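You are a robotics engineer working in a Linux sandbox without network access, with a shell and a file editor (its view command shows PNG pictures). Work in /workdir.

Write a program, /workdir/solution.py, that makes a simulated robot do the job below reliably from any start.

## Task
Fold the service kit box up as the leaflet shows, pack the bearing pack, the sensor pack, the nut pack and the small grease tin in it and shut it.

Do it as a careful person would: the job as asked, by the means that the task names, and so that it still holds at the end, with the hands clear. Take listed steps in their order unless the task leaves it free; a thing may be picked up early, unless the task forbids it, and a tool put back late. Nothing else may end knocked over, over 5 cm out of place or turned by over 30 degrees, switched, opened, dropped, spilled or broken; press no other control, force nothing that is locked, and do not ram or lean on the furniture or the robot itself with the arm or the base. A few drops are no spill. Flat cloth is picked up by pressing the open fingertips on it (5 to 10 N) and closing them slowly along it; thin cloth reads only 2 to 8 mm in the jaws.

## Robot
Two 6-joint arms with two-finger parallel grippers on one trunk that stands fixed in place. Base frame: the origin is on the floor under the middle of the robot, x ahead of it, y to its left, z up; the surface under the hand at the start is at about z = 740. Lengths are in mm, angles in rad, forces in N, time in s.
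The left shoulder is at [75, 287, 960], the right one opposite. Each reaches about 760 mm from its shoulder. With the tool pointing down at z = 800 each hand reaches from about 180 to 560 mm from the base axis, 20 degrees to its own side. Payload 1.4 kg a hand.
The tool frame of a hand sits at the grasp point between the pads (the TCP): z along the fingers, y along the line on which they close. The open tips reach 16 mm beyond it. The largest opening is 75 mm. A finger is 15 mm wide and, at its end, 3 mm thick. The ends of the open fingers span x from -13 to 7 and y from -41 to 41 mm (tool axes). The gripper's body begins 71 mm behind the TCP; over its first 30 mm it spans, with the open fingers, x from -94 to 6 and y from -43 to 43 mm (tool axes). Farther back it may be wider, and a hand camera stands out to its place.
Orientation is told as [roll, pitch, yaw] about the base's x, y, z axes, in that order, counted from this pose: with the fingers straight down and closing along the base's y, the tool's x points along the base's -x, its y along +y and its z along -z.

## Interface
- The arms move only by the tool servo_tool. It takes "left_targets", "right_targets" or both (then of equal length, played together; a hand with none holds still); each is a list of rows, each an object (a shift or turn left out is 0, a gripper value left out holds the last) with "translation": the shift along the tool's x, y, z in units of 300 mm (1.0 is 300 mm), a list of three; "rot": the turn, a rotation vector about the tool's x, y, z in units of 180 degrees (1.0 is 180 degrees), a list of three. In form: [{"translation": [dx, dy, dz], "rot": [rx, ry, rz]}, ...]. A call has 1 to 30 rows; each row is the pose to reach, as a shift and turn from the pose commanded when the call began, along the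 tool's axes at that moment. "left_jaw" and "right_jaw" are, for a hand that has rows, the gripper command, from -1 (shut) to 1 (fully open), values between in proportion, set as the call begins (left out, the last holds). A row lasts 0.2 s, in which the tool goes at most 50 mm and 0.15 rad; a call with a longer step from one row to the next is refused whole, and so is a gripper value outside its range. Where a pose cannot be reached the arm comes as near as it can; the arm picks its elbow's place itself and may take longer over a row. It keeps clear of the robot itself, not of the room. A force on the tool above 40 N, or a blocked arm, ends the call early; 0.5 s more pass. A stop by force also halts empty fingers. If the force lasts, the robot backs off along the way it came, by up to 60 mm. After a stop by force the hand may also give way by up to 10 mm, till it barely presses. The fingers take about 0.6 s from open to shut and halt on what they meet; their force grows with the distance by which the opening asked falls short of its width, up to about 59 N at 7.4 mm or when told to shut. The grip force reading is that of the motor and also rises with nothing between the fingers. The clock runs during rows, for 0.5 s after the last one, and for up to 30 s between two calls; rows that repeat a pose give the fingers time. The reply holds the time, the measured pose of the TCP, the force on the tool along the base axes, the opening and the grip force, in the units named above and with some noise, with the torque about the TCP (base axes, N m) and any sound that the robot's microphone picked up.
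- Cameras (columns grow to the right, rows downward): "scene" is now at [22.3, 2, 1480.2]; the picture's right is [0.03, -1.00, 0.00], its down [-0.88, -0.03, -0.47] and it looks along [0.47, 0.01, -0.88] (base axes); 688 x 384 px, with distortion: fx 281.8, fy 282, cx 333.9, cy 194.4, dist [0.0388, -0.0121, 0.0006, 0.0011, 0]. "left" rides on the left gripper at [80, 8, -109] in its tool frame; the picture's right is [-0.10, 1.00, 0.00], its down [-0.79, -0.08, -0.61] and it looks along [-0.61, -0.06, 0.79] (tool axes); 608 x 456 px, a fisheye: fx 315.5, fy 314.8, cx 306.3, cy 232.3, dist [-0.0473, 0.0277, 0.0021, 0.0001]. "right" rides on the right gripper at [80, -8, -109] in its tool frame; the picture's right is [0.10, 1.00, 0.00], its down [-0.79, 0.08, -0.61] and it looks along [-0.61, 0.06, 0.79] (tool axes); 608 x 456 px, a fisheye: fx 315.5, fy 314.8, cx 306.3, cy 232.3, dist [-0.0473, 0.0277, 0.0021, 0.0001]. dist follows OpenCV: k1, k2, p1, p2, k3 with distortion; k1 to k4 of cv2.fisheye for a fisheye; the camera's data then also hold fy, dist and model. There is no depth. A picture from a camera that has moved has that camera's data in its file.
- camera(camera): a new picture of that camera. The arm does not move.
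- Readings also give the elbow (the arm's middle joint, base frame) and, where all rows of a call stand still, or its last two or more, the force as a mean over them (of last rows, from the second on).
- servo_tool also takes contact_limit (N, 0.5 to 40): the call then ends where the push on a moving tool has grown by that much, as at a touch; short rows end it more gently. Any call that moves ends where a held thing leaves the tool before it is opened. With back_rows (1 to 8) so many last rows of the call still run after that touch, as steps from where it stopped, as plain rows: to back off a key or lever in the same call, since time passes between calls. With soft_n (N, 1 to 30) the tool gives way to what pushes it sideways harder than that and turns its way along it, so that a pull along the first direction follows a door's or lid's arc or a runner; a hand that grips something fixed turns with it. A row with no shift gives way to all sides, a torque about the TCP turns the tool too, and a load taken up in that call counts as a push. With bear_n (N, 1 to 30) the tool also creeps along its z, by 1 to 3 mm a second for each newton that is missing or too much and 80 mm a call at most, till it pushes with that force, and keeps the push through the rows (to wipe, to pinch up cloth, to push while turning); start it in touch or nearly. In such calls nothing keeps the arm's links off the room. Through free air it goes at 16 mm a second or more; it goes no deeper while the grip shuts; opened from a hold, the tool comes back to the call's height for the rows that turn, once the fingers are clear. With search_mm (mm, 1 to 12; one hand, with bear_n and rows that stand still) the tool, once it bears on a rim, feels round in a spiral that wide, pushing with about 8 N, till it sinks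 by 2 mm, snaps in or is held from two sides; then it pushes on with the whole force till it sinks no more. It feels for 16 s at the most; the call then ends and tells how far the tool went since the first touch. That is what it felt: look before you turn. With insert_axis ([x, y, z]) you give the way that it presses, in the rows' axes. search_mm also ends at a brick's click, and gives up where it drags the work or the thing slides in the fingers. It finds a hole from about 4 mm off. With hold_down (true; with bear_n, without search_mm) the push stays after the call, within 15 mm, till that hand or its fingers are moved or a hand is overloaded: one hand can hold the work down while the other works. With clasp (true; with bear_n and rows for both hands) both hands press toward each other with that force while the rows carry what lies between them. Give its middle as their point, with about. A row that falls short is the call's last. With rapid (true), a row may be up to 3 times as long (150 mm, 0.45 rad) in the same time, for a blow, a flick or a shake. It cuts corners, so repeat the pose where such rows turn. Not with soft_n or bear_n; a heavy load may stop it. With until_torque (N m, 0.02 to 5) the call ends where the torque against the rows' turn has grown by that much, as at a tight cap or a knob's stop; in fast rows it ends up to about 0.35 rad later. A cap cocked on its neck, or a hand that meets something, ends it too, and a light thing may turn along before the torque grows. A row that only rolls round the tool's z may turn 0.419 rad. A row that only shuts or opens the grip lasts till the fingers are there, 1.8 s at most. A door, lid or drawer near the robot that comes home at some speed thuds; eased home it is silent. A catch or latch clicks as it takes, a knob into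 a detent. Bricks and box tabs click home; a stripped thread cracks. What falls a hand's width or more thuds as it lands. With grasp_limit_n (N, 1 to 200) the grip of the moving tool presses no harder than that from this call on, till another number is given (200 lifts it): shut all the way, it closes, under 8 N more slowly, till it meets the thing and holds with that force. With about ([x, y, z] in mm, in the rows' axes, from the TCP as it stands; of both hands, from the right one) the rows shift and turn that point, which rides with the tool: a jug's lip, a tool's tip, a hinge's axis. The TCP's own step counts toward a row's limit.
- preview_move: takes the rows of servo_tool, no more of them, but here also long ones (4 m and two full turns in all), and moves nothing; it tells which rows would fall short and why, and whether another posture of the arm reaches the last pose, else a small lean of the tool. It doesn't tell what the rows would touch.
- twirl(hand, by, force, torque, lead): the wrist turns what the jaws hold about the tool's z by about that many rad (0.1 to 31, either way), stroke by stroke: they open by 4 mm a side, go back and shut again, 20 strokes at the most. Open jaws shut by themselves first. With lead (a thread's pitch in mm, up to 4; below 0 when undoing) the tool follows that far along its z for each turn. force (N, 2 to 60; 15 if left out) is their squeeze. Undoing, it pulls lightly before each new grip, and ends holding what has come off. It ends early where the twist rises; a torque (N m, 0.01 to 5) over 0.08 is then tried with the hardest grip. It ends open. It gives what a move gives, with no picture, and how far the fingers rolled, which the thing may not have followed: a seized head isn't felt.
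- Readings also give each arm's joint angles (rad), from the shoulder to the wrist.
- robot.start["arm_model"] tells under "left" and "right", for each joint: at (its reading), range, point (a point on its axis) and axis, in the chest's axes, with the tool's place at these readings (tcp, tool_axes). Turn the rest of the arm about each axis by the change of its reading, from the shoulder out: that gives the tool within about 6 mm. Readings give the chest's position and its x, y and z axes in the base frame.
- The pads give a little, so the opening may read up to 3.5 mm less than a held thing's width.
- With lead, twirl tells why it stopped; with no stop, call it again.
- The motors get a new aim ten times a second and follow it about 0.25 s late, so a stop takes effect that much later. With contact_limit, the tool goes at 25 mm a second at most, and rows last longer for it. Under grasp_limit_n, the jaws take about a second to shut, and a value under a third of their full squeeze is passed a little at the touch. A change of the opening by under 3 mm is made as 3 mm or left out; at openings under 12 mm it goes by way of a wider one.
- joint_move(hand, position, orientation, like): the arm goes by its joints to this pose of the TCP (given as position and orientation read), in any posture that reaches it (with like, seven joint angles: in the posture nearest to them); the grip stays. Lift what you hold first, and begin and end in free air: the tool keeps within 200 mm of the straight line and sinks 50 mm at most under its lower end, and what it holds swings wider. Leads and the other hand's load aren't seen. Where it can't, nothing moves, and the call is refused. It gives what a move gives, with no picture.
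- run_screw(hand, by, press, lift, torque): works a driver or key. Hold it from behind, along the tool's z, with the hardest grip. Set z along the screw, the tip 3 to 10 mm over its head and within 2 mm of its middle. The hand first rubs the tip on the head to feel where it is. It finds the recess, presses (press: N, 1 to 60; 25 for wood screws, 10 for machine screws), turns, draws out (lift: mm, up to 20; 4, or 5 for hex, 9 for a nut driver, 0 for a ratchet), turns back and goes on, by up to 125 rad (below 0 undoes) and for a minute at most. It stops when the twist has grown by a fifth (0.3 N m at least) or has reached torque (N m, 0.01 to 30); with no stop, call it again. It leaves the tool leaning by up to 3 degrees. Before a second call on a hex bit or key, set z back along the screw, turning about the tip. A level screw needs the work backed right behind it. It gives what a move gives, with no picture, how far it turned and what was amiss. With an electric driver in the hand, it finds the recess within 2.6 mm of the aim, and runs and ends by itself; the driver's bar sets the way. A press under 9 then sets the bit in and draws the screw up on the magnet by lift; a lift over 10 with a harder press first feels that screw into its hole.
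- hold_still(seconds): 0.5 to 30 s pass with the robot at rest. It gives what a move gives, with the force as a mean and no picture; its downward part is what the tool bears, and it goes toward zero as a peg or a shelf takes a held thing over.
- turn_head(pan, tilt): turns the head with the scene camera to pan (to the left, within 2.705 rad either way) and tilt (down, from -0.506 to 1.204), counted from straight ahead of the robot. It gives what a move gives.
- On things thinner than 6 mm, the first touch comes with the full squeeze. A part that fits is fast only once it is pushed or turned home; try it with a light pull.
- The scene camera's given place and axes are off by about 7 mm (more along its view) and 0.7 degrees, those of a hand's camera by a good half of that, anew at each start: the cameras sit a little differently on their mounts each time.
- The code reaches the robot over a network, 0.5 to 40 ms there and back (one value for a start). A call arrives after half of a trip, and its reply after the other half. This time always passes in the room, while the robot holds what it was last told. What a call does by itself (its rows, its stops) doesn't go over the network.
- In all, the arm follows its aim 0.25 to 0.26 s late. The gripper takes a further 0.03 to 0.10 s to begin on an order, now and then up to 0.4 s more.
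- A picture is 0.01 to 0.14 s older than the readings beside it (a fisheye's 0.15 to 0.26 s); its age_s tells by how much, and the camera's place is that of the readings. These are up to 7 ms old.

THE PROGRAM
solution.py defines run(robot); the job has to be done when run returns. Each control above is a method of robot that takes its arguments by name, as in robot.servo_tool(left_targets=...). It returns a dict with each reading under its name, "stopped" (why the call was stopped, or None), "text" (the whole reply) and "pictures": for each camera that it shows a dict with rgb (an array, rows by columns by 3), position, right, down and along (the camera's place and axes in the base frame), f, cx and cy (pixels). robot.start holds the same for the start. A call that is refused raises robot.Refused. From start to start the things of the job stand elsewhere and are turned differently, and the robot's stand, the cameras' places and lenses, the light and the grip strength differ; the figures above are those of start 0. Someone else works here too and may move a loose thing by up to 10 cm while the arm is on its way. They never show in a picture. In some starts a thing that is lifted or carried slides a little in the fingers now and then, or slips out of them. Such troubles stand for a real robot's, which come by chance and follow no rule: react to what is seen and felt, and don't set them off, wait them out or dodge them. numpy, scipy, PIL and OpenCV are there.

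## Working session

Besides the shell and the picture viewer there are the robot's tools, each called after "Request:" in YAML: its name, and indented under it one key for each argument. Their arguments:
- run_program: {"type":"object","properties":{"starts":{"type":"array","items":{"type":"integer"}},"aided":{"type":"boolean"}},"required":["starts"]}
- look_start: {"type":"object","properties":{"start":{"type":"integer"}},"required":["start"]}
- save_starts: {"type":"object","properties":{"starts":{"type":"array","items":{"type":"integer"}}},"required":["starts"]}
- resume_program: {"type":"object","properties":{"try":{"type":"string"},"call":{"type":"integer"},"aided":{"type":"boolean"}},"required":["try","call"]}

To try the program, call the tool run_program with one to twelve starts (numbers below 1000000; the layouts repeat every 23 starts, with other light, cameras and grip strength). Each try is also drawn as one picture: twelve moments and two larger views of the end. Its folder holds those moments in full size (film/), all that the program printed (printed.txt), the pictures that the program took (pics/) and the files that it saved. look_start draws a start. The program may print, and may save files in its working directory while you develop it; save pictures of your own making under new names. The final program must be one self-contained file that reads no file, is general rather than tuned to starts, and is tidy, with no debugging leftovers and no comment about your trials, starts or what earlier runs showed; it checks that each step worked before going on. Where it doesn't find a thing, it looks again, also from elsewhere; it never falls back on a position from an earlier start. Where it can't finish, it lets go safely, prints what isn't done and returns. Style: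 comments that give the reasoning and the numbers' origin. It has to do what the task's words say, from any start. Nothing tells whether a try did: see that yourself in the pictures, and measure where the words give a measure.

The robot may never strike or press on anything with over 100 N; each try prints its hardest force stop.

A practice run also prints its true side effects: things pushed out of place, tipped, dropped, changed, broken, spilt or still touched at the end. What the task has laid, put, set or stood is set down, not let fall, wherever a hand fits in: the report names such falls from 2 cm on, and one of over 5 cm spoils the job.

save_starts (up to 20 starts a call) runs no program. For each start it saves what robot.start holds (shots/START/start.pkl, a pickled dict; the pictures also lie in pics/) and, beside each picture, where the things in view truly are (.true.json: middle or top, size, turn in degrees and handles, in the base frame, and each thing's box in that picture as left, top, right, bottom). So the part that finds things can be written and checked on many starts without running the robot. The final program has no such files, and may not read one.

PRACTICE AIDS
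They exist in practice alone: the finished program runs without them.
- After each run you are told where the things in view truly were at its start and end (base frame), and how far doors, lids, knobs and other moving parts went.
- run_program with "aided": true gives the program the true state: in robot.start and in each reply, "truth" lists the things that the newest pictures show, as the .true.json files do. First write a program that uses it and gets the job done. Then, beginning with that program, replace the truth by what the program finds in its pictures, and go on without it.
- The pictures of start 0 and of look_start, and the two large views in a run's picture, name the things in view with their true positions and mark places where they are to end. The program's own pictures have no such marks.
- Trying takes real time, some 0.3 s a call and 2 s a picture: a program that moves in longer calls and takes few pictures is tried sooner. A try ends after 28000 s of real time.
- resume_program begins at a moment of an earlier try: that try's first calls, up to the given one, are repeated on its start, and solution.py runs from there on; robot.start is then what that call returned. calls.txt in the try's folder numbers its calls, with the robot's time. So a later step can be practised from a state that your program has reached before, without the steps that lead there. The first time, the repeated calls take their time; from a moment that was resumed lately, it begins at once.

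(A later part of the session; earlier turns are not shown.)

```bash
cd /workdir && cat src/c_arms.py src/d_space.py
```

```text
# ---------------------------------------------------------------- moving the arms
# The joints are springs with friction. To exert a force, the aim is set off by the joints' give under it,
# and to get where it is told, each joint is aimed beyond its goal by the play that friction leaves.

STIFFNESS = np.array([80, 80, 80, 10, 10, 10.0])               # N m / rad, from lag against force readings
PLAY = np.array([0.004, 0.009, 0.008, 0.006, 0.004, 0.006])     # rad, from lag in free air
AIM_LOW, AIM_HIGH = Q_LOW - (0, 0, 0.1, 0, 0, 0) + 0.005, Q_HIGH - 0.005
ROW_TIME = 0.2


class Key:
    """A pose of a hand, with the force that it is to exert at a point of the tool."""

    def __init__(self, pose, force=(0, 0, 0), point=(0, 0, TIP)):
        self.pose, self.force, self.point = pose, np.asarray(force, float), np.asarray(point, float)

    def pushing(self, force):
        return Key(self.pose, force, self.point)

    def shifted(self, shift):
        return Key(frame(shift) @ self.pose, (0, 0, 0), self.point)


def key_at(base, place, R, point=(0, 0, TIP), force=(0, 0, 0)):
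    """The key that has a point of the tool at a place; place, R and force are in the frame `base`."""
    return Key(base @ frame(np.asarray(place, float) - R @ point, R), turn(base, force), point)


def short_rows(paths):
    """The poses that follow the first one of each path, with more between them where needed: a row may be 50 mm and 0.15 rad long."""
    rows = {hand: [] for hand in paths}
    for legs in zip(*(zip(poses, poses[1:]) for poses in paths.values())):
        count = int((np.array([separation(a, b) for a, b in legs]) / (48, 0.145)).max()) + 1
        for hand, (a, b) in zip(paths, legs):
            rows[hand] += [blend(a, b, (i + 1) / count) for i in range(count)]
    return rows


class Arms:
    def __init__(self, robot, errors):
        self.robot, self.errors, self.reply = robot, errors, robot.start
        self.carrying, self.clicks = False, 0
        self.command, self.goal, self.play, self.trim, self.key = {}, {}, {}, {}, {}
        self.jaw = {hand: self.opening(hand) for hand in HANDS}
        for hand in HANDS:
            self.restart(hand)

    def restart(self, hand, command=None):
        """Go on from where the hand stands. After a call that ended early, that is the robot's command, too."""
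        self.command[hand] = read_pose(self.reply, hand) if command is None else command
        self.goal[hand], self.play[hand], self.trim[hand] = self.joints(hand), np.zeros(6), np.zeros(6)
        self.key[hand] = Key(self.pose(hand))

    def joints(self, hand):
        return solve(hand, read_pose(self.reply, hand))[0]

    def pose(self, hand):
        return true_pose(hand, self.joints(hand), self.errors(hand))

    def opening(self, hand):
        return self.reply[hand + "_opening"]

    def joints_for(self, hand, pose):
        return motor_angles(hand, pose, self.errors(hand))

    def aim(self, hand):
        """The key that the hand was last led to, by what is now known of the arm's errors."""
        return Key(true_pose(hand, self.goal[hand], self.errors(hand)), self.key[hand].force, self.key[hand].point)

    def move(self, speed=80, spin=40, jaws=None, grip=None, rest=1, **paths):
        """Lead hands through lists of keys, in step, at so many mm and degrees a second."""
        paths = {hand: [self.aim(hand)] + (keys if isinstance(keys, list) else [keys]) for hand, keys in paths.items()}
        rows = {hand: [] for hand in paths}
        for i in range(max(len(keys) for keys in paths.values()) - 1):
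            legs = {hand: (keys[min(i, len(keys) - 1)], keys[min(i + 1, len(keys) - 1)]) for hand, keys in paths.items()}
            count = 1
            for a, b in legs.values():
                way = np.linalg.norm(apply(a.pose, b.point) - apply(b.pose, b.point))
                angle = np.degrees(separation(a.pose, b.pose)[1])
                # Forces change by 4 N a row at most, so that nothing is struck.
                count = max(count, way / (speed * ROW_TIME), angle / (spin * ROW_TIME), np.linalg.norm(a.force - b.force) / 4)
            for hand, (a, b) in legs.items():
                for s in np.linspace(0, 1, int(np.ceil(count)) + 1)[1:]:
                    q, room = self.joints_for(hand, blend(a.pose, b.pose, s, b.point))
                    if room < 0:
                        raise Trouble(f"a pose is out of the {hand} arm's reach")
                    torques = (1 - s) * joint_torques(hand, q, a.force, a.point) + s * joint_torques(hand, q, b.force, b.point)
                    rows[hand].append((q, torques / STIFFNESS + self.trim[hand]))
        for hand, keys in paths.items():
            self.key[hand] = keys[-1]
        return self.play_rows(rows, jaws, grip, rest)

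    def lag(self, hand):
        key = self.key[hand]
        return apply(key.pose, key.point) - apply(self.pose(hand), key.point)

    def settle(self, hand, tries=3):
        """Aim past the key by what the hand lags behind it, so that it gets there against friction and light loads."""
        for _ in range(tries):
            if np.linalg.norm(self.lag(hand)) < 1:
                break
            self.trim[hand] = np.clip(self.trim[hand] + 0.8 * (self.goal[hand] - self.joints(hand)), -10 * PLAY - 0.03, 10 * PLAY + 0.03)
            self.move(**{hand: self.key[hand]})

    def move_joints(self, hand, path, jaws=None):
        """Go through free air along a line of joint angles."""
        rows = []
        for a, b in zip([self.goal[hand]] + path[:-1], path):
            count = int(max(abs(b - a).max() / 0.1, separation(forward(hand, a), forward(hand, b))[0] / 32)) + 1
            rows += [(a + (b - a) * s, np.zeros(6)) for s in np.linspace(0, 1, count + 1)[1:]]
        self.key[hand], self.trim[hand] = Key(true_pose(hand, path[-1], self.errors(hand))), np.zeros(6)
        return self.play_rows({hand: rows}, jaws, None, 2)

    def play_rows(self, rows, jaws, grip, rest):
        """Send rows of (joint angles, give); True if they ran to their end."""
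        aims = {hand: [self.command[hand]] for hand in rows}
        for hand, steps in rows.items():
            for q, give in steps + steps[-1:] * rest:
                self.play[hand] = np.clip(self.play[hand] + 3 * (q - self.goal[hand]), -PLAY, PLAY)
                self.goal[hand] = q
                aims[hand].append(forward(hand, np.clip(q + self.play[hand] + give, AIM_LOW, AIM_HIGH)))
        extras = {} if grip is None else {"grasp_limit_n": grip}
        for hand, opening in (jaws or {}).items():
            extras[hand + "_jaw"], self.jaw[hand] = min(opening / 37.5 - 1, 1.0), opening
        aims = short_rows(aims)
        while any(aims.values()):
            for hand, poses in aims.items():
                steps = [inverse(self.command[hand]) @ T for T in poses[:30]]
                extras[hand + "_targets"] = [{"translation": (T[:3, 3] / 300).tolist(), "rot": (rotvec(T[:3, :3]) / np.pi).tolist()}
                                             for T in steps]
            try:
                self.take(self.robot.servo_tool(**extras))
            except self.robot.Refused as refusal:
                for hand in aims:
                    self.restart(hand, self.command[hand])
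                raise Trouble(f"a move was refused: {refusal}") from None
            for hand, poses in aims.items():
                self.command[hand] = poses[:30][-1]
            extras, stop = {}, self.reply["stopped"] or ""
            if "left the tool" in stop and not self.carrying:
                # Card slides in the fingers by design. The stop has let both arms go slack: take up their forces and go on.
                row = re.search(r"row (\d+)", stop)
                row = max(int(row.group(1)) - 1, 0) if row else len(steps) - 1
                count = len(aims[hand])
                for hand in HANDS:
                    poses = aims.get(hand, [self.command[hand]] * count)[row:]
                    self.command[hand] = read_pose(self.reply, hand)
                    aims[hand] = [blend(self.command[hand], poses[0], s) for s in (0, 0.25, 0.5, 0.75)] + poses
                aims = short_rows(aims)
            elif stop or any("reach" in name for name in self.reply):
                print("STOP", stop, [self.reply[k] for k in self.reply if "reach" in k])  # DEV
                for hand in HANDS if stop else rows:
                    self.restart(hand)
                return False
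            else:
                aims = {hand: poses[30:] for hand, poses in aims.items()}
        return True

    def take(self, reply):
        self.reply = reply
        self.clicks += str(reply.get("heard")).count("click")
        if reply.get("heard"): print("heard", reply["heard"])  # DEV

    def wait(self, seconds):
        self.take(self.robot.hold_still(seconds=seconds))


# ---------------------------------------------------------------- keeping clear

class Step:
    """A key of a hand, with its opening, the box as it then is, and the panels that its fingers may touch.

    The hand gets there at `speed` (mm/s) and `spin` (degrees/s), and stays for `hold` seconds. With `grip` (N) the
    fingers shut on the way; `opening` then is the width that they are expected to stop at. Along `steer` the key's
    force is only a guess, to be corrected by where the hand gets to. An `exact` step is corrected till the hand is
    there; at one that `weighs`, the force is read, and what it has in excess is taken off the next steps' pressing.
    """

    def __init__(self, key, opening, box, touching=(), speed=60, spin=35, grip=None, hold=0, steer=None, exact=False, weighs=False):
        self.key, self.opening, self.box, self.touching = key, opening, box, list(touching)
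        self.speed, self.spin, self.grip, self.hold = speed, spin, grip, hold
        self.steer, self.exact, self.weighs = steer, exact, weighs

    def runs_into(self, other):
        """Whether the next step may follow in the same move."""
        return (not (self.hold or self.exact or self.weighs) and other.steer is None and (self.grip or other.opening == self.opening)
                and (other.speed, other.spin, other.grip) == (self.speed, self.spin, self.grip))


def drawn_out(step, way, box=None):
    """The step that has the fingers drawn back along their length."""
    return Step(step.key.shifted(-way * step.key.pose[:3, 2]), step.opening, box or step.box)


def self_clearance(balls, other):
    """The gap beyond what the robot itself insists on: 30 mm to its trunk, 22 between the hands, 62 between the links."""
    least = trunk_gap(balls) - 30
    if other is None:
        return least
    return min(least, ball_gap(*(b + (b > 30) * (0, 0, 0, 20) for b in (balls, other))) - 22)


class Space:
    def __init__(self, arms, eyes):
        self.arms, self.eyes = arms, eyes
        self.grip = dict.fromkeys(HANDS, 200)
        self.chance = np.random.default_rng(0)

    def body(self, hand):
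        return arm_balls(hand, self.arms.goal[hand], self.arms.opening(hand))

    def clearance(self, hand, q, pose, opening, box, touching=(), other=None):
        """The least gap between an arm and all else, beyond the margin that each thing needs."""
        balls = arm_balls(hand, q, opening)
        least = self_clearance(balls, other)
        tool = hand_balls(hand, opening)
        balls[:len(tool)] = place_balls(pose, tool)
        fingers = 2 * len(FINGER)
        gaps = np.vstack([box.gaps(balls), balls[:, 2] - balls[:, 3] - TABLE, self.eyes.other_gaps(balls)])
        gaps[np.append(among(touching), ["table" in touching, False]), :len(tool) if "body" in touching else fingers] = np.inf
        return min(least, gaps[:, :fingers].min() - 2, gaps[:, fingers:].min() - 8)

    def postures(self, hand, key):
        """The motor angles for a key, those that are aimed at to get its force, and the room to the limits."""
        q, room = self.arms.joints_for(hand, key.pose)
        if room < 0 or not key.force.any():
            return q, q, room
        aim = q + joint_torques(hand, q, key.force, key.point) / STIFFNESS
        return q, aim, min(room, joint_room(aim) + 0.04, 0.5 - abs(aim - q).max())

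    def ease(self, hand, steps, other=None, at_least=0):
        """How comfortably a hand can do these steps: 0 just about, 45 at best; None if worse than at_least."""
        joints, reach, clear = [], 25, 20
        for step in steps:
            q, aim, room = self.postures(hand, step.key)
            reach = min(reach, 100 * room - 4)
            if reach < 0 or reach + clear < at_least or (joints and abs(q - joints[-1][0]).max() > 2):
                return None
            joints.append((q, aim))
        for (q, aim), step in zip(joints, steps):
            clear = min(clear, self.clearance(hand, q, step.key.pose, step.opening, step.box, step.touching, other))
            if aim is not q:
                # The robot judges its own body's safety by the aim.
                clear = min(clear, self_clearance(arm_balls(hand, aim, step.opening), other))
            if clear < 0 or reach + clear < at_least:
                return None
        return reach + clear

    def choose(self, hand, options, plan, other=None, merit=-np.inf):
        """Of the options (cost, arguments of plan), the best one's steps, arguments and merit; None if none has this merit."""
        best = None
        for cost, arguments in sorted(options, key=lambda option: option[0]):
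            if 45 - cost <= merit:
                break
            steps = plan(*arguments)
            ease = self.ease(hand, steps, other, merit + cost)
            if ease is not None:
                merit = ease - cost
                best = steps, arguments, merit
        return best

    def swept(self, hand, steps):
        return np.vstack([arm_balls(hand, q, step.opening) for step in steps
                          for q in self.postures(hand, step.key)[:1 + step.key.force.any()]])

    def route(self, hand, goal, opening):
        """Joint angles that lead clear of everything to the goal: straight, or by two trees that grow together."""
        start, other, errors = self.arms.goal[hand], self.body(OTHER[hand]), self.eyes.errors(hand)

        def gap(q):
            return self.clearance(hand, q, true_pose(hand, q, errors), opening, self.eyes.box, (), other)

        ends = [(q, gap(q)) for q in (start, goal)]

        def free(a, b):
            for s in self.chance.permutation(np.linspace(0, 1, int(abs(b - a).max() / 0.04) + 2)):
                q = a + (b - a) * s
                # The margin is 15 mm, but only grows slowly from what the two ends have.
                if gap(q) < min(15, *(clear - 2 + 15 * abs(q - end).max() for end, clear in ends)):
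                    return False
            return True

        trees = [[start]], [[goal]]
        for attempt in range(400):
            first, second = trees[attempt % 2], trees[1 - attempt % 2]
            if attempt:
                lift = self.chance.uniform(0, 0.5) * np.array([0, -1, 0, 1, 0, 0])
                q = first[0][0] + (second[0][0] - first[0][0]) * self.chance.uniform(0, 0.6) + lift
                q = np.clip(q + self.chance.normal(0, 0.05 + attempt / 400, 6), Q_LOW + 0.05, Q_HIGH - 0.05)
                branch = min(first, key=lambda path: np.linalg.norm(path[-1] - q))
                if not free(branch[-1], q):
                    continue
                first.append(branch + [q])
            for branch in sorted(second, key=lambda path: np.linalg.norm(path[-1] - first[-1][-1]))[:2]:
                if free(first[-1][-1], branch[-1]):
                    path = (first[-1] + branch[::-1])[::-1 if attempt % 2 else 1]
                    short = [0]
                    while short[-1] < len(path) - 1:
                        short.append(next(i for i in range(len(path) - 1, 0, -1)
                                          if i == short[-1] + 1 or free(path[short[-1]], path[i])))
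                    return [path[i] for i in short[1:]]
        raise Trouble(f"the {hand} arm finds no free way")

    def travel(self, hand, pose, opening):
        """Take a hand through free air to a pose."""
        for _ in range(3):
            goal, room = self.arms.joints_for(hand, pose)
            if room < 0:
                raise Trouble(f"a pose is out of the {hand} arm's reach")
            path = self.route(hand, goal, max(opening, self.arms.opening(hand)))
            if self.arms.move_joints(hand, path, {hand: opening} if opening != self.arms.jaw[hand] else None):
                return
        raise Trouble(f"the {hand} arm is stopped on its way")

    def approach(self, hand, plan, arguments):
        """Go to where a plan begins and look: gives its steps for the box as the hand's own camera sees it."""
        before = self.eyes.box
        first = plan(before, *arguments)[0]
        self.travel(hand, first.key.pose, first.opening)
        self.eyes.glance(hand)
        shift, angle = separation(before.base, self.eyes.box.base)
        bend = max(abs(before.angles[name] - self.eyes.box.angles[name]) for name in CREASES)
        if self.eyes.lost or shift > 15 or angle > 0.1 or bend > 15:
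            raise Trouble("the box is not as it was")
        return plan(self.eyes.box, *arguments)

    def withdraw(self, hand, way=55):
        """Stop pressing, let go, and draw the fingers out along their length, or else upward."""
        key = self.arms.aim(hand).pushing((0, 0, 0))
        holds = self.arms.jaw[hand] < self.arms.opening(hand) - 1.5
        self.arms.move(jaws={hand: min(self.arms.opening(hand) + 16, 75)} if holds else None, rest=4 if holds else 0, **{hand: key})
        for shift in (-way * key.pose[:3, 2], way * UP, way * unit(shoulder(hand) + 300 * UP - key.pose[:3, 3])):
            if self.arms.joints_for(hand, key.shifted(shift).pose)[1] > 0.02:
                return self.arms.move(**{hand: key.shifted(shift)})

    def perform(self, hand, steps):
        """Do steps, as many as may be in one move; True if none was stopped."""
        keys, extra, excess = [], 0.0, 0.0
        for step, following in zip(steps, steps[1:] + [None]):
            if step.steer is not None:
                extra = self.steer(hand, step, extra)
                continue
            keys.append(step.key.pushing(step.key.force + UP * np.clip(-step.key.force[2], 0, excess)))
            jaw = 0 if step.grip else step.opening
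            grip = step.grip or 200              # 200 N lifts the limit
            changes = abs(jaw - self.arms.jaw[hand]) > 1 or grip != self.grip[hand]
            if VERBOSE: following = None  # DEV
            if not changes and following and step.runs_into(following):
                continue
            self.grip[hand] = grip
            if not self.arms.move(step.speed, step.spin, {hand: jaw} if changes else None, grip if changes else None,
                                  (7 if step.grip else 3) if changes else 1, **{hand: keys}):
                return False
            keys = []
            if VERBOSE: self.eyes.note(f"step {steps.index(step)}", hand)  # DEV
            if step.weighs:
                # In a stiff posture a few mm of error make many newtons. The reading's friction accounts for 3 N.
                excess = np.clip(self.arms.reply[hand + "_contact_force"][2] + step.key.force[2] - 3, 0, 16)
                if excess: print(f"excess {excess:.0f}")  # DEV
            if step.exact:
                self.arms.settle(hand)
                if VERBOSE: self.eyes.note("exact", hand)  # DEV
            if step.hold:
                self.arms.wait(step.hold)
                self.eyes.note("held", hand)  # DEV
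        return True

    def steer(self, hand, step, extra):
        """Push with the step's force and `extra` newtons more; return the extra that it truly needs."""
        key, guess = step.key, step.key.force @ step.steer
        for pause in [0] + [step.hold / 3] * 3 * (step.hold > 0):
            self.arms.move(step.speed, step.spin, rest=1 + int(pause / ROW_TIME), **{hand: key.pushing(key.force + extra * step.steer)})
            lag = self.arms.lag(hand) @ step.steer
            give = 1000 * (joint_torques(hand, self.arms.goal[hand], step.steer, key.point) ** 2 / STIFFNESS).sum()
            if len(VERBOSE) > 1: self.eyes.note(f"steer {guess:.1f}{extra:+.1f} lag {lag:.1f} give {give:.1f}", hand)  # DEV
            extra = np.clip(extra + 0.7 * lag / max(give, 1), -guess, guess + 2)
        return extra

    def view(self, hand, target, wanted):
        """Bring a hand's camera to look at a point along about this direction; False if it cannot."""
        lens, now = self.eyes.belief.mount[hand][:3, 3], self.arms.pose(hand)
        gaze = unit((-0.35, 0, 0.94))          # in the tool's frame: just above the fingers in the picture

        def plan(R, distance):
            return [Step(Key(frame(target - R @ (lens + distance * gaze), R)), 75, self.eyes.box)]

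        options = [(np.degrees(np.arccos(np.clip(R @ gaze @ unit(wanted), -1, 1))) / 1.5 + 4 * separation(now, frame(R=R))[1] + (distance - 290) / 12,
                    (R, distance)) for _, R in leanings(np.eye(4), UP, 0) for distance in (290, 370, 470)]
        choice = self.choose(hand, options, plan)
        if choice is not None:
            self.make_room(hand, choice[0])
            self.travel(hand, choice[0][0].key.pose, 75)
        return choice is not None

    def make_room(self, hand, steps):
        if self_clearance(self.body(OTHER[hand]), self.swept(hand, steps[::2] + steps[-1:])) < 15:
            self.park(OTHER[hand])

    def park(self, hand):
        """Out to its own side, where it hides nothing from the head's camera and leaves the other arm room."""
        self.travel(hand, frame((300, -470 * SIGN[hand], 1000), axes(-UP, (-1, 0.6 * SIGN[hand], 0))), self.arms.jaw[hand])


def leanings(base, towards, tilt):
    """Tool orientations with their cost; free of cost is leaning the fingers by `tilt` degrees along `towards`."""
    wanted = unit(towards) * sin(tilt) - UP * cos(tilt)
    options = []
    for lean, count in ((0, 1), (15, 6), (30, 12), (45, 12)):
        for around in np.arange(count) * 360 / count:
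            z = np.array([sin(lean) * cos(around), sin(lean) * sin(around), -cos(lean)])
            cost = np.degrees(np.arccos(np.clip(z @ wanted, -1, 1))) / 3
            options += [(cost, base[:3, :3] @ axes(z, (cos(roll), sin(roll), 0))) for roll in range(0, 360, 45)]
    return options
```

```bash
cd /workdir && cat src/f2_carry.py src/b_box.py dev/probe.py dev/lg.sh
```

```text
# ---------------------------------------------------------------- carrying the items

ITEM_GRIP = 12                     # N: several times an item's weight, and gentle on a carton
STROKE = 36                        # mm: fingers that slip so far on an item's top are not yet at its edge, where it would tip
# Two rows of two in the box's frame, lengthwise: the fingers find room between the rows and at the walls.
SLOTS = {"nut pack": (39, 34), "bearing pack": (-36, 34), "small grease tin": (43, -22), "sensor pack": (-33, -22)}


def grasps(item):
    """Ways to hold an item by two opposite sides: cost, the key in the item's frame, and the width between the pads."""
    ways = []
    for yaw in range(0, 360, 30 if item.round else 90):
        width = item.width if yaw % 180 == 0 else item.length
        # Leaning outward lengthens the reach; at 51 degrees the camera is just above the table.
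        for lean in (0, -15, 15, -30, -44, -51) if width < 68 else ():
            R = rz(np.radians(yaw)) @ axes(-UP, (0, 1, 0)) @ ry(np.radians(lean))
            ahead = 7 * sin(abs(lean)) / cos(lean)
            for short in (0, 7, 16)[:1 if lean > -30 else 2 if item.round else 3]:
                tip = rz(np.radians(yaw))[:, 1] * np.sign(lean) * (ahead - short) + UP * (2 + 6 * sin(abs(lean)) + 4 * (lean < -50))
                ways.append((abs(lean) / 3 + short + (width - item.width), (key_at(np.eye(4), tip, R), width)))
    return ways


def pick_plan(box, pose, grasp, width):
    key, wide = Key(pose @ grasp.pose), min(width + 24, 75)
    touching = ["table"] + [name for name in PANELS if box.lies_flat(name)]
    steps = [Step(key.shifted(height * UP), wide, box, touching, exact=not height) for height in (75, 22, 0)]
    return steps + [Step(key, width, box, touching, grip=ITEM_GRIP)]


def put_plan(box, pose, grasp, width, goal):
    """Carry it low, and high only where a wall is to be crossed: what slips out should not fall far."""
    touching = ["table"] + [name for name in PANELS if box.lies_flat(name)]
    way = [blend(pose, goal, s) for s in np.linspace(0, 1, int(separation(pose, goal)[0] / 35) + 2)]
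    near = box.gaps(np.array([(*T[:2, 3], TABLE + 35, 75) for T in way]))[~among(touching)].min(0, initial=1) < 0
    over = ITEM_HEIGHT + 8 + 40 * (np.convolve(near, (1, 1, 0))[1:-1] > 0)
    yielding = touching + ["back ear+", "back ear-"]

    def step(T, height, press=0, **manner):
        key = Key(raised(T @ grasp.pose, height), (0, 0, -press))
        return Step(key, width, box, touching if height > 10 else yielding, grip=ITEM_GRIP, **manner)

    steps = [step(T, height, speed=90, spin=45) for T, height in zip(way, over)]
    steps += [step(goal, over[-1] - 6, exact=True), step(goal, 6), step(goal, -1, 3, speed=20)]
    steps += [Step(step(goal, height).key, width + 9, box, yielding) for height in (0, over[-1] + 30)]
    return steps


def rakes(item, eyes, hand):
    """Options for drawing an item toward a shoulder: the tool's orientation, and a way on which the item meets nothing."""
    outward, room, options = unit((item.pose[:3, 3] - shoulder(hand)) * (1, 1, 0)), distance_to(footprint(eyes.box)), []
    for swerve in (0, -25, 25, -50, 50, -75, 75):
        way = -rz(np.radians(swerve)) @ outward
        later = frame(STROKE * way) @ item.pose
        rim = apply(later, item.rim(0))
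        if min(on_map(image, rim).min() for image in (room, eyes.from_edge, eyes.to_leaflet)) > 3 and free_of(item, later, eyes.items.values(), 3):
            options += [(40 * (1 + way @ outward) + lean / 6, (axes(outward * sin(lean) - UP * cos(lean), UP) @ rz(np.radians(roll)), way))
                        for lean in (30, 45, 55, 62, 68) for roll in range(0, 360, 45)]
    return options


def rake_plan(box, pose, R, way):
    """Shut fingertips press on an item's top and draw it along: they cling a little better than the table does."""
    key = key_at(np.eye(4), pose[:3, 3] + (ITEM_HEIGHT + 2) * UP - 8 * way, R)
    steps = [Step(key.shifted(height * UP), 0, box, exact=height < 20) for height in (70, 10)]
    steps += [Step(key.shifted(way * far).pushing((0, 0, -press)), 0, box, speed=15) for far, press in ((0, 9), (STROKE, 9), (STROKE, 0))]
    return steps + [Step(key.shifted(way * STROKE + 70 * UP), 0, box)]


def free_of(item, pose, others, margin):
    rim = np.column_stack([apply(pose, item.rim(0)), np.zeros(24)])
    return all(other.gaps(rim).min() > margin for other in others if other is not item and other.pose is not None)


def slots(item, eyes):
    """Places in the box, with their cost: its own slot, or else wherever the other items have left room."""
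    own, goals = np.array(SLOTS[item.name]), []
    spots = [(0, own)] + [(12, own + shift) for shift in ((6, 0), (-6, 0), (0, 5), (0, -5))]
    spots += [(60, np.array((x, y))) for x in np.linspace(-1, 1, 5) * (77 - item.length / 2) for y in (-22, 34)]
    for cost, spot in spots:
        poses = [eyes.box.base @ frame((*spot, CARD), rz(np.radians(yaw))) for yaw in (range(0, 360, 30) if item.round else (90, 270))]
        if free_of(item, poses[0], eyes.items.values(), 5):
            goals += [(cost + np.linalg.norm(spot - own) / 2, pose) for pose in poses]
    return goals


def spare_places(item, eyes, room):
    """Places on the table within easy reach, with their cost; `room` maps the distance from where the box will be."""
    goals = []
    for spot in MAP[::5, ::5].reshape(-1, 2):
        reach = min(np.linalg.norm(spot - shoulder(hand)[:2]) for hand in HANDS)
        way = np.linalg.norm(spot - item.pose[:2, 3])
        if 230 < reach < 590 and 40 < way < 450 and min(on_map(image, [spot])[0] for image in (room, eyes.from_edge)) > 20:
            for yaw in np.radians((0, 90)):
                pose = on_table(*spot, yaw)
                rim = apply(pose, item.rim(0))
                margin = min(on_map(room, rim).min() + 15, on_map(eyes.from_edge, rim).min(), on_map(eyes.to_leaflet, rim).min() - 40)
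                if margin > 15 and free_of(item, pose, eyes.items.values(), 25):
                    cost = way / 25 + max(reach - 480, 0) / 8 + max(35 - margin, 0) / 2
                    goals += [(cost, pose), (cost, pose @ frame(R=rz(np.pi)))]
    return sorted(goals, key=lambda goal: goal[0])[:60]


# ---------------------------------------------------------------- the box
# The blank, measured in pictures of it. Its frame: origin under the middle of the floor, y toward the lid.
# Names end in + or - for the two halves. Each panel: parent, a point of its crease, the way it runs
# from the crease when flat, and its convex outline.

CARD = 3.0


def blank():
    def both(*half):
        return list(half) + [(-x, y) for x, y in half[::-1]]

    panels = {
        "floor": (None, (0, 0), (1, 0), both((91.5, -76.6), (91.5, 76.7))),
        "front": ("floor", (0, -76.6), (0, -1), both((92, -127.55), (92, -76.6))),
        "top": ("front", (0, -127.55), (0, -1), both((89, -134.4), (90, -127.55))),
        "inner": ("top", (0, -134.4), (0, -1), both((86.5, -182.7), (89, -134.4))),
        "back": ("floor", (0, 76.7), (0, 1), both((91, 76.7), (91, 127.4))),
        "lid": ("back", (0, 127.4), (0, 1), both((87, 127.4), (87, 270.4))),
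        "flap": ("lid", (0, 270.4), (0, 1), both((82, 270.4), (70, 313.4))),
    }
    for end, s in (("+", 1), ("-", -1)):
        def half(*points):
            return [(s * x, y) for x, y in points[::s]]

        panels["side" + end] = ("floor", (s * 91.5, 0), (s, 0),
                                half((91.5, -73.2), (142.9, -73.2), (142.9, 73.2), (91.5, 73.2)))
        panels["front ear" + end] = ("side" + end, (s * 117, -73.2), (0, -1),
                                     half((93.5, -131.8), (131.5, -131.8), (141, -112), (141, -73.2), (93.5, -73.2)))
        panels["back ear" + end] = ("side" + end, (s * 117, 73.2), (0, 1),
                                    half((93.5, 73.2), (141, 73.2), (141, 112), (131.5, 131.8), (93.5, 131.8)))
        panels["wing" + end] = ("lid", (s * 87, 199), (s, 0),
                                half((87, 134), (100.5, 139.5), (114, 153), (123, 168), (129.6, 182), (129.6, 248),
                                     (87, 264.3)))
    return panels


class Panel:
    def __init__(self, parent, point, way, outline):
        self.parent = parent
        # The crease's frame: x along the flat panel, z toward the inside of the box; folding turns x toward z.
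        self.crease = frame((*point, CARD / 2), axes(UP, (*way, 0)))
        self.outline = np.array(outline, float)
        sides = np.roll(self.outline, -1, 0) - self.outline
        self.normals = sides[:, ::-1] * (1, -1) / np.linalg.norm(sides, axis=1)[:, None]
        self.offsets = (self.normals * self.outline).sum(1)
        self.length = ((self.outline - point) @ way).max()


PANELS = {name: Panel(*data) for name, data in blank().items()}
CREASES = [name for name in PANELS if name != "floor"]
SIDES = ("side-", "side+")
NORMALS = np.array([np.resize(panel.normals, (7, 2)).T for panel in PANELS.values()])
OFFSETS = np.array([np.resize(panel.offsets, (1, 7)) for panel in PANELS.values()])
# Each panel as a solid: the planes (a, b, c, d) of its rims and faces; inside it, ax + by + cz + d is below 0.
PLANES = np.array([np.vstack([np.column_stack([normals.T, np.zeros(7), -offsets[0]]), (0, 0, -1, 0), (0, 0, 1, -CARD)]).T
                   for normals, offsets in zip(NORMALS, OFFSETS)])


def among(names):
    return np.array([name in names for name in PANELS])


def with_children(name):
    return [name] + [other for child in CREASES if PANELS[child].parent == name for other in with_children(child)]


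def panel_frames(base, angles):
    """For each panel, the motion that takes its points in the flat blank to their place."""
    frames = {"floor": base}
    for name in CREASES:
        panel = PANELS[name]
        fold = frame(R=ry(-np.radians(angles[name])))
        frames[name] = frames[panel.parent] @ panel.crease @ fold @ inverse(panel.crease)
    return frames


class Shape:
    """The box in one pose and state of folding."""

    def __init__(self, base, angles):
        self.base, self.angles = base, dict(angles)
        self.frames = panel_frames(base, angles)
        self.backward = np.array([inverse(self.frames[name]) for name in PANELS])

    def but(self, angles=(), base=None):
        return Shape(self.base if base is None else base, {**self.angles, **dict(angles)})

    def crease(self, name, along=0.0, fold=0.0):
        panel = PANELS[name]
        return self.frames[panel.parent] @ panel.crease @ frame((0, along, 0), ry(-np.radians(fold)))

    def corners(self, name):
        outline = PANELS[name].outline
        return apply(self.frames[name], np.column_stack([outline, np.full(len(outline), CARD / 2)]))

    def lies_flat(self, name):
        return self.frames[name][2, 2] > cos(7) and self.corners(name)[:, 2].max() < TABLE + 20

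    def gaps(self, balls):
        """From each panel (rows, in the order of PANELS) to each ball (columns)."""
        p = balls[:, :3] @ self.backward[:, :3, :3].transpose(0, 2, 1) + self.backward[:, None, :3, 3]
        beside = np.maximum((p[..., :2] @ NORMALS - OFFSETS).max(2), 0)
        return np.hypot(beside, p[..., 2] - CARD / 2) - balls[:, 3] - CARD / 2

    def hits(self, origin, rays, names=PANELS):
        """How far each ray (columns) goes till it meets each of these panels (rows); infinite where it misses."""
        chosen = among(names)
        back, planes = self.backward[chosen], PLANES[chosen]
        room = -(back @ np.append(origin, 1))[:, None] @ planes
        rate = rays.astype(np.float32) @ (back[:, :3, :3].transpose(0, 2, 1) @ planes[:, :3]).astype(np.float32)
        way = room.astype(np.float32) / (rate + 1e-12)
        enter, leave = np.where(rate < 0, way, 0).max(2), np.where(rate < 0, np.inf, way).min(2)
        return np.where(enter < leave, enter, np.inf)


import pickle, time
np.set_printoptions(precision=1, suppress=True, linewidth=190)
NAMES = {"left side": "side-", "right side": "side+", "left front ear": "front ear-", "right front ear": "front ear+", "left back ear": "back ear-",
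         "right back ear": "back ear+", "front wall": "front", "wall top": "top", "inner wall": "inner", "back wall": "back", "lid": "lid", "lid flap": "flap",
         "left lid wing": "wing-", "right lid wing": "wing+"}
SHORT = {n: "".join(w[0] for w in n.rstrip("+-").split()) + n[len(n.rstrip("+-")):] for n in CREASES}
SHORT["flap"] = "fl"; VERBOSE = []; LOG = []; TRUTH = {}; FRESH = {}


say = print
def print(*a):
    with open("log.txt", "a") as f: say(*a, file=f)


class Spy:
    """Passes calls on, keeps the truth of aided runs and logs pictures."""
    def __init__(self, robot):
        self.robot, self.start, self.Refused, self.n, self.last = robot, robot.start, robot.Refused, 0, robot.start
        self.keep(robot.start)
        pickle.dump(dict(robot.start), open("start.pkl", "wb")); self.t0 = time.time()
    def keep(self, r):
        for t in r.get("truth", []): TRUTH[NAMES.get(t["name"].replace("service kit box ", ""), t["name"])] = t
        FRESH.clear(); FRESH.update({NAMES.get(t["name"].replace("service kit box ", ""), t["name"]): t for t in r.get("truth", [])})
        if "left_position" in r: self.last = r
    def __getattr__(self, name):
        def call(**k):
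            r = getattr(self.robot, name)(**k); self.n += 1; self.keep(r); return r
        return call


def true_box():
    t = TRUTH.get("service kit box")
    return t and np.array([*t["centre"][:2], t["yaw"]])


_picture = Eyes.picture
def picture(self, camera):
    before = pickle.dumps((self.belief.mean, self.belief.cover, self.belief.mount, self.doubts, self.joints, len(self.pictures)))
    p = _picture(self, camera); self.count = getattr(self, "count", 0) + 1
    data = dict(p.data, rgb=cv2.imencode(".png", p.data["rgb"])[1])
    with open("log.pkl", "ab") as f: pickle.dump((camera, data, {k: v for k, v in self.arms.reply.items() if k != "pictures"}, dict(TRUTH), set(FRESH), before), f)
    return p
Eyes.picture = picture
_glance = Eyes.glance
def glance(self, camera):
    doubts = list(self.doubts); T0 = inverse(self.box.base) @ self.arms.pose(camera) if camera in HANDS else None
    p = _glance(self, camera); f = self.last[1]; m = self.belief.mean[PLACE]; t = true_box()
    o = f"  #{self.count} {camera[0]} {self.arms.reply['time_s']:.0f}s {f.sum()}/{len(f)}{' LOST' * self.lost}"
    if T0 is not None: o += f" d{(inverse(self.box.base) @ self.arms.pose(camera) - T0)[:3, 3]}"
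    if t is not None: o += f" e[{m[0] - t[0]:.0f} {m[1] - t[1]:.0f} {(np.degrees(m[2] / 200) - t[2] + 180) % 360 - 180:.0f}]"
    o += "".join(f" {SHORT[n]}={self.box.angles[n]:.0f}{'?' * (n in self.doubts)}" + (f"({FRESH[n]['now']:.0f})" if n in FRESH else "") for n in CREASES
                 if n in doubts or n in self.doubts or (n in FRESH and abs(FRESH[n]["now"] - self.box.angles[n]) > 6))
    LOG.append(o)
    if self.lost or re.search(r"=", o): print(o)
    return p
Eyes.glance = glance
def note(self, tag, hand=None):
    o = f"{tag} {self.arms.reply['time_s']:.0f}s call {self.robot.n} " + " ".join(f"{SHORT[n]}={FRESH[n]['now']:.0f}" for n in CREASES if n in FRESH and abs(FRESH[n]["now"] - self.box.angles[n]) > 4)
    if hand:
        B = inverse(self.box.base);k = self.arms.key[hand];r = self.arms.reply
        o += f" | {hand[0]} {apply(B @ self.arms.pose(hand), k.point)} want {apply(B @ k.pose, k.point)} F {turn(B, r[hand + '_contact_force'])} w {r[hand + '_opening']} {r[hand + '_gripper_force']}"
    print(o)
Eyes.note = note


def snapshot(job):
    e, a = job.eyes, job.arms
    state = dict(belief=(e.belief.mean, e.belief.cover, e.belief.mount), maps=(e.to_leaflet.astype(np.float16), e.from_edge.astype(np.float16)), tc=e.table_colours, joints=e.joints,
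                 items={n: (i.pose, i.packed) for n, i in e.items.items()}, arms=(a.command, a.goal, a.play, a.trim, a.jaw, a.clicks, {k: v for k, v in a.reply.items() if k != "pictures"}),
                 grip=job.space.grip, locked=job.locked, n=job.robot.n, truth=dict(TRUTH))
    with open(f"state_{job.robot.n}.pkl", "wb") as f: pickle.dump(state, f)


def restore(robot, state):
    job = Job.__new__(Job); e = job.eyes = Eyes.__new__(Eyes); a = job.arms = e.arms = Arms.__new__(Arms)
    job.robot = e.robot = a.robot = robot; e.belief = Belief(); e.belief.mean, e.belief.cover, e.belief.mount = state["belief"]; e.box = e.belief.box()
    e.to_leaflet, e.from_edge = (m.astype(np.float32) for m in state["maps"]); e.table_colours, e.joints = state["tc"], state["joints"]
    e.items = {name: Item(name) for name in ITEMS}; e.doubts, e.lost, e.pictures = {}, False, []; e.fixed = set()
    if state['locked']: e.expect(LOCKED)
    for n, i in e.items.items(): i.pose, i.packed = state["items"][n]
    a.command, a.goal, a.play, a.trim, a.jaw, a.clicks, a.reply = state["arms"]; a.errors, a.carrying = e.errors, False
    a.key = {h: Key(a.pose(h)) for h in HANDS}
    job.space = Space(a, e); job.space.grip = state["grip"]; job.surveyed, job.locked, job.attempts = True, state["locked"], Counter(); robot.n = state["n"]; TRUTH.update(state["truth"])
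    return job


def wrap(name):
    plain = getattr(Job, name)
    def method(self, *a):
        snapshot(self)
        if name == "advance" and any(STOP_AT and re.search(STOP_AT, str(w)) for w in a[0]): raise Defeat("stop here")
        print(f"-- {name} call {self.robot.n} {self.arms.reply['time_s']:.0f}s real {time.time() - self.robot.t0:.0f}s box {self.eyes.belief.mean[PLACE] * (1, 1, 0.2865)}")
        return plain(self, *a)
    setattr(Job, name, method)
wrap("advance"); wrap("carry"); wrap("rake")
STATE = None; STOP_AT = None


def run(robot):
    import base64, zlib, traceback
    robot = Spy(robot)
    job = restore(robot, pickle.loads(zlib.decompress(base64.b64decode(STATE)))) if STATE else Job(robot)
    try:
        job.run(); say("DONE")
    except Exception as x:
        say("FAILED", repr(x), "" if isinstance(x, Defeat) else traceback.format_exc()[-900:])
    open("glances.txt", "w").write("\n".join(LOG))
    say(f"end call {robot.n} {job.arms.reply['time_s']:.0f}s real {time.time() - robot.t0:.0f}s cpu {time.process_time():.0f}s")
# lg.sh run [from-regex] [lines] [width]: the log without the advance lines
f=/workdir/runs/$1/log.txt
awk -v p="${2:-.}" '$0~p{s=1} s' $f | sed -E 's/^-- (advance|carry) call ([0-9]+) ([0-9]+s) real [0-9]+s box/-- \2 \3/; s/ d\[[^]]*\]//; s/ of the / /; s/np.float64//g; s/ +/ /g' | head -${3:-40} | cut -c1-${4:-170}
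```

```bash
cd /workdir && ls runs | tail -16; for s in 1 7; do echo "#### $s"; grep -n "" runs/076_start$s/log.txt | sed -n '/pinch of the top/,$p' | sed -E 's/ d\[[^]]*\]//; s/ of the / /; s/np.float64//g; s/ +/ /g' | head -42 | cut -c1-210; done
```

```text
072_start20
073_start13
074_start13
075_start13
076_start1
076_start11
076_start12
076_start15
076_start16
076_start2
076_start3
076_start5
076_start6
076_start7
076_start8
076_start9
#### 1
37:== pinch top: right 11 [-60, -1, -15, 38] None call 157
38:held 395s call 167 i=39 | r [ -67.4 -121.4 -3.7] want [ -60. -122.5 1.4] F [ 2.1 -0.6 24. ] w 49.8 6.9
39: #33 r 399s 68/69 e[0 -4 -0] i=25?(19)
40: #34 s 399s 84/85 e[1 -3 -0] i=17?(19)
41: #35 r 402s 161/178 e[1 -3 -0] i=11(19)
42:-- advance call 173 402s real 517s box [401.2 160.2 34.6]
43:== pinch top: left 26 [-60, -1, 0, 38] None call 173
44: #36 l 412s 85/95 e[1 -3 -1] i=12(19)
45:held 439s call 183 i=62 | l [ -63. -118.8 -1.9] want [ -60. -122.5 3.8] F [-0.6 -2.4 16.3] w 45.0 13.0
46: #37 l 443s 40/41 e[2 -3 0] i=31?(34)
47: #38 s 443s 83/84 e[1 -3 0] i=32(34)
48:-- advance call 187 443s real 565s box [399.9 164.5 34.4]
49:== twist front ear-: right 31 [150, -1, 0, 80] (50, 102) call 187
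50:held 482s call 197 fe-=150 | r [-73.7 -34.9 26. ] want [-74.3 -36.3 26.4] F [ 1. 1. -0.8] w 2.2 37.0
51: #41 l 491s 108/112 e[2 -2 1] fe-=84?(87)
52: #42 r 491s 115/126 e[1 -2 1] fe-=88(87)
53:-- advance call 204 491s real 633s box [400.4 165.4 34.5]
54:== drag box: left 45 ['side-', 0, -1, 0, 1] None call 204
55:-- advance call 216 520s real 663s box [406.6 156.5 19.7]
56:== twist back ear-: left 7 [150, -1, 0, 89] (-50, -102) call 216
57:held 563s call 227 s-=90 be-=150 | l [-71.9 37.6 23.4] want [-70.6 36.3 23.4] F [0. 0.7 1.7] w 2.2 36.5
58: #47 r 572s 145/150 e[3 -3 -0] be-=90?(87)
59: #48 l 572s 135/140 e[2 -3 -0] be-=86(87)
60:-- advance call 234 572s real 734s box [406.9 155.3 19.9]
61:== drag box: left 42 ['side-', -40, -1, 0, 1] None call 234
62:-- advance call 246 597s real 761s box [404.5 51.7 -11.9]
63:== twist front ear+: right 12 [142, 1, 0, 89] (0, 102) call 246
64:held 634s call 256 s+=88 fe+=141 | r [ 60.1 -34.5 22.9] want [ 61.3 -34.1 23.5] F [ 0. -0.1 1.1] w 2.2 36.4
65: #53 l 643s 71/77 e[0 -1 -0] fe+=81?(82)
66: #54 r 643s 81/89 e[0 -2 -0] fe+=83(82)
67:-- advance call 263 643s real 826s box [404.1 51.2 -12.2]
68:== sweep front: right 38 [0, [0.1, 0.2, -1.0]] (0, 102) call 263
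69: #57 l 690s 61/62 e[0 -1 -0] f=5?(-1) i=27?(40)
70: #58 r 690s 94/103 e[1 -1 -0] f=3(-1) i=32(40)
71:-- advance call 288 690s real 880s box [404.6 51.8 -12.2]
72:== sweep front: right 34 [0, [0.1, 0.2, -1.0]] (0, 102) call 288
73: #59 l 693s 86/92 e[1 -1 -0] i=32(40)
74: #60 r 701s 112/113 e[1 -1 -0] i=33(40)
75: #61 l 737s 59/60 e[1 -1 -0] f=10? i=27?(51)
76: #62 r 737s 148/158 e[1 -2 -0] f=8 i=40(51)
77:-- advance call 313 737s real 931s box [404.7 51.5 -12.2]
78:== sweep front: right 35 [67, [0.1, 0.2, -1.0]] (0, 102) call 313
#### 7
30:== pinch top: left 34 [60, 1, 0, 38] None call 108
31:held 325s call 117 t=6 i=37 | l [ 62.7 -120.1 -0.5] want [ 60. -122.5 1.5] F [ 0.6 -0.6 22.4] w 52.6 11.0
32: #26 l 330s 36/36 e[5 9 0] i=23?(17)
33: #27 s 330s 92/99 e[4 8 0] i=22(17)
34:-- advance call 121 330s real 425s box [465.9 307.5 151.3]
35:== twist front ear+: left 32 [150, -1, 0, 89] (-50, 102) call 121
36:held 381s call 132 i=17 fe+=150 | l [ 70.4 -35.3 22.1] want [ 70.6 -36.3 23.4] F [-0.5 -0.7 -1.7] w 2.2 51.2
37: #30 r 390s 87/92 e[4 8 0] fe+=89?(88)
38: #31 l 390s 113/122 e[4 9 0] fe+=89(88)
39:-- advance call 139 390s real 509s box [466.2 307.5 151.5]
40:== twist back ear+: left 28 [150, -1, 12, 89] (-50, 170) call 139
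41:held 439s call 149 be+=149 | l [68.8 35.2 22. ] want [70.6 36.3 23.4] F [-1.3 -0.7 -0.6] w 2.2 51.4
42: #34 r 448s 123/125 e[4 8 1] be+=88?(87)
43: #35 l 448s 127/130 e[4 8 1] be+=87(87)
44:-- advance call 156 448s real 589s box [465.5 306.8 151.7]
45:== twist back ear-: left 12 [142, 1, 0, 89] (50, 170) call 156
46: #36 r 459s 0/93 LOST e[4 8 1]
47:twist back ear-: the box is not as it was
48:-- advance call 164 464s real 610s box [465. 306.8 151.7]
49:-- carry call 164 464s real 631s box [465. 306.8 151.7]
50:== carry small grease tin: right z [-0.2 0.4 -0.9] [562.2 -42. ] -> [ 440. -220. 740.] call 164
51:grasp 493s call 172 | r [-255.1 255.8 4.5] want [-254.9 257.7 5. ] F [1.3 0.8 0.6] w 42.1 11.5
52:-- carry call 182 506s real 661s box [465. 306.7 151.7]
53:== carry bearing pack: right z [ 0. 0. -1.] [418. -36.4] -> [ 360. -220. 740.] call 182
54:grasp 523s call 190 | r [-123.5 324.7 0.8] want [-122.2 323.8 2. ] F [-0.5 1.2 16. ] w 0.0 0.5
55:bearing pack: it is not held
56:-- carry call 193 526s real 678s box [465.1 307. 151.6]
57:== carry bearing pack: right z [ 0. 0. -1.] [401.8 -97.6] -> [ 360. -220. 740.] call 193
58:grasp 538s call 201 | r [-135.6 385.2 1.8] want [-136.8 386.2 2. ] F [-0.1 0. 2.3] w 40.0 14.1
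59:== drag box: left 29 ['side-', 0, -1, -30, 1] None call 211
60:-- advance call 223 582s real 747s box [401.7 59.1 -34.9]
61:== twist back ear-: left 25 [150, -1, 12, 89] (50, -102) call 223
62:held 626s call 234 s-=88 be-=150 | l [-70.1 35.9 23.6] want [-70.6 36.3 23.4] F [ 1. -0. -0.4] w 2.2 51.3
63: #49 r 635s 97/104 e[5 7 1] be-=88?(88)
64: #50 l 635s 160/165 e[5 7 1] be-=87(88)
65:-- advance call 241 635s real 818s box [400.9 59.9 -35.1]
66:-- carry call 241 635s real 902s box [400.9 59.9 -35.1]
67:== carry bearing pack: right z [ 0. 0. -1.] [ 359.6 -221.1] -> [ 380. -280. 740.] call 241
68:grasp 681s call 249 | r [ 129.2 -250.2 1.1] want [ 128.7 -251.1 2. ] F [ 0.3 1. -0.3] w 40.0 14.4
69:== drag box: left 42 ['side-', -40, -1, 0, 1] None call 259
70:-- advance call 267 711s real 962s box [403.3 0.1 -0.3]
71:== twist front ear-: right 8 [150, -1, 12, 89] (0, 170) call 267
```

```bash
cd /workdir && for s in 7 9 12 15 2 3 16; do echo "#### $s"; sed -n '/sweep of the front/,$p' runs/076_start$s/log.txt | sed -E 's/ d\[[^]]*\]//; s/ of the / /; s/np.float64//g; s/ +/ /g' | head -7 | cut -c1-170; done; grep -h "i=" runs/076_start*/log.txt | head -0; for r in 068_start*; do :; done; ls runs | grep 068
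```

```text
#### 7
== sweep front: right 35 [-67, [0.1, 0.2, -1.0]] (0, 102) call 284
 #61 l 821s 84/86 e[8 8 1] f=1? i=40?(37)
 #62 r 821s 92/99 e[8 8 1] f=3 i=30(37)
-- advance call 310 821s real 1093s box [404.8 2. -0.3]
== sweep front: right 34 [-67, [0.1, 0.2, -1.0]] (0, 102) call 310
 #63 l 826s 113/115 e[8 8 1] i=30(37)
 #64 r 833s 73/77 e[7 8 1] i=31(37)
#### 9
== sweep front: right 38 [0, [0.1, 0.2, -1.0]] (0, 102) call 272
 #62 l 778s 79/79 e[2 0 1] f=5?(0) i=31?(39)
 #63 r 778s 149/159 e[2 -0 1] f=5(0) i=30(39)
-- advance call 297 778s real 1084s box [403.7 22.8 -10.3]
== sweep front: right 36 [0, [0.1, 0.2, -1.0]] (0, 102) call 297
 #64 l 782s 116/118 e[2 -0 1] i=31(39)
 #65 r 790s 64/70 e[2 -0 1] i=32(39)
#### 12
== sweep front: right 38 [0, [0.1, 0.2, -1.0]] (0, 102) call 259
 #57 l 806s 78/78 e[9 -2 -0] f=2?(0) i=36?(39)
 #58 r 806s 153/159 e[9 -3 -1] f=4(0) i=29(39)
-- advance call 284 806s real 1060s box [405.7 20.3 -9.7]
== sweep front: right 36 [0, [0.1, 0.2, -1.0]] (0, 102) call 284
 #59 l 810s 112/113 e[9 -3 -1] i=30(39)
 #60 r 818s 62/67 e[9 -3 -1] i=31(39)
#### 15
== sweep front: right 38 [0, [0.1, 0.2, -1.0]] (0, 102) call 350
 #74 l 818s 120/125 e[6 4 -0] i=27(18)
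 #75 r 825s 63/71 e[6 3 0] i=26(18)
 #76 l 862s 80/82 e[6 3 0] f=6? i=29?(39)
 #77 r 862s 88/102 e[6 4 0] f=1 i=31(39)
-- advance call 376 862s real 1043s box [405.2 54.6 -11.9]
== sweep front: right 35 [0, [0.1, 0.2, -1.0]] (0, 102) call 376
#### 2
== sweep front: right 38 [0, [0.1, 0.2, -1.0]] (0, 102) call 265
 #56 l 701s 77/78 e[5 -2 0] f=49?(46) i=28?(22)
 #57 r 701s 99/100 e[5 -2 0] f=48(46) i=20(22)
-- advance call 291 701s real 863s box [405. 55.3 -11.9]
== roll inner wall: right 18 [40, -1] (0, 102) call 291
roll 722s call 300 f=91 t=15 i=98 fe+=91 | r [-38.1 -46.8 46.3] want [-40. -41.4 54.7] F [ 0.3 0.4 10.6] w 48.7 2.5
roll 724s call 301 f=91 t=18 i=106 fe+=91 | r [-39.6 -48. 40.3] want [-40. -44.6 43.4] F [ 0.4 -1. 15. ] w 35.3 4.6
#### 3
== sweep front: right 33 [-67, [0.1, 0.2, -1.0]] (0, 102) call 260
 #57 l 659s 57/58 e[-9 1 1] f=4? i=39?(35)
 #58 r 659s 83/88 e[-10 1 1] f=6(4) i=27(35)
-- advance call 285 659s real 826s box [433.5 18.1 -10.5]
== sweep front: right 30 [-67, [0.1, 0.2, -1.0]] (0, 102) call 285
 #59 l 663s 89/90 e[-9 1 1] i=27(35)
 #60 r 670s 90/94 e[-10 1 0] i=28(35)
#### 16
== sweep front: right 38 [0, [0.1, 0.2, -1.0]] (0, 102) call 260
 #57 l 776s 79/79 e[-1 -1 0] f=13?(10) i=29?(32)
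 #58 r 776s 90/100 e[-1 -1 -0] f=16(10) i=19(32)
-- advance call 285 776s real 1074s box [407.1 54.3 -12. ]
== sweep front: right 32 [0, [-0.1, 0.2, -1.0]] (0, 102) call 285
 #59 l 779s 128/129 e[-1 -1 -0] i=20(32)
 #60 r 786s 58/71 e[-1 -1 -0] i=21(32)
068_start1
068_start12
068_start13
068_start20
068_start4
068_start8
```

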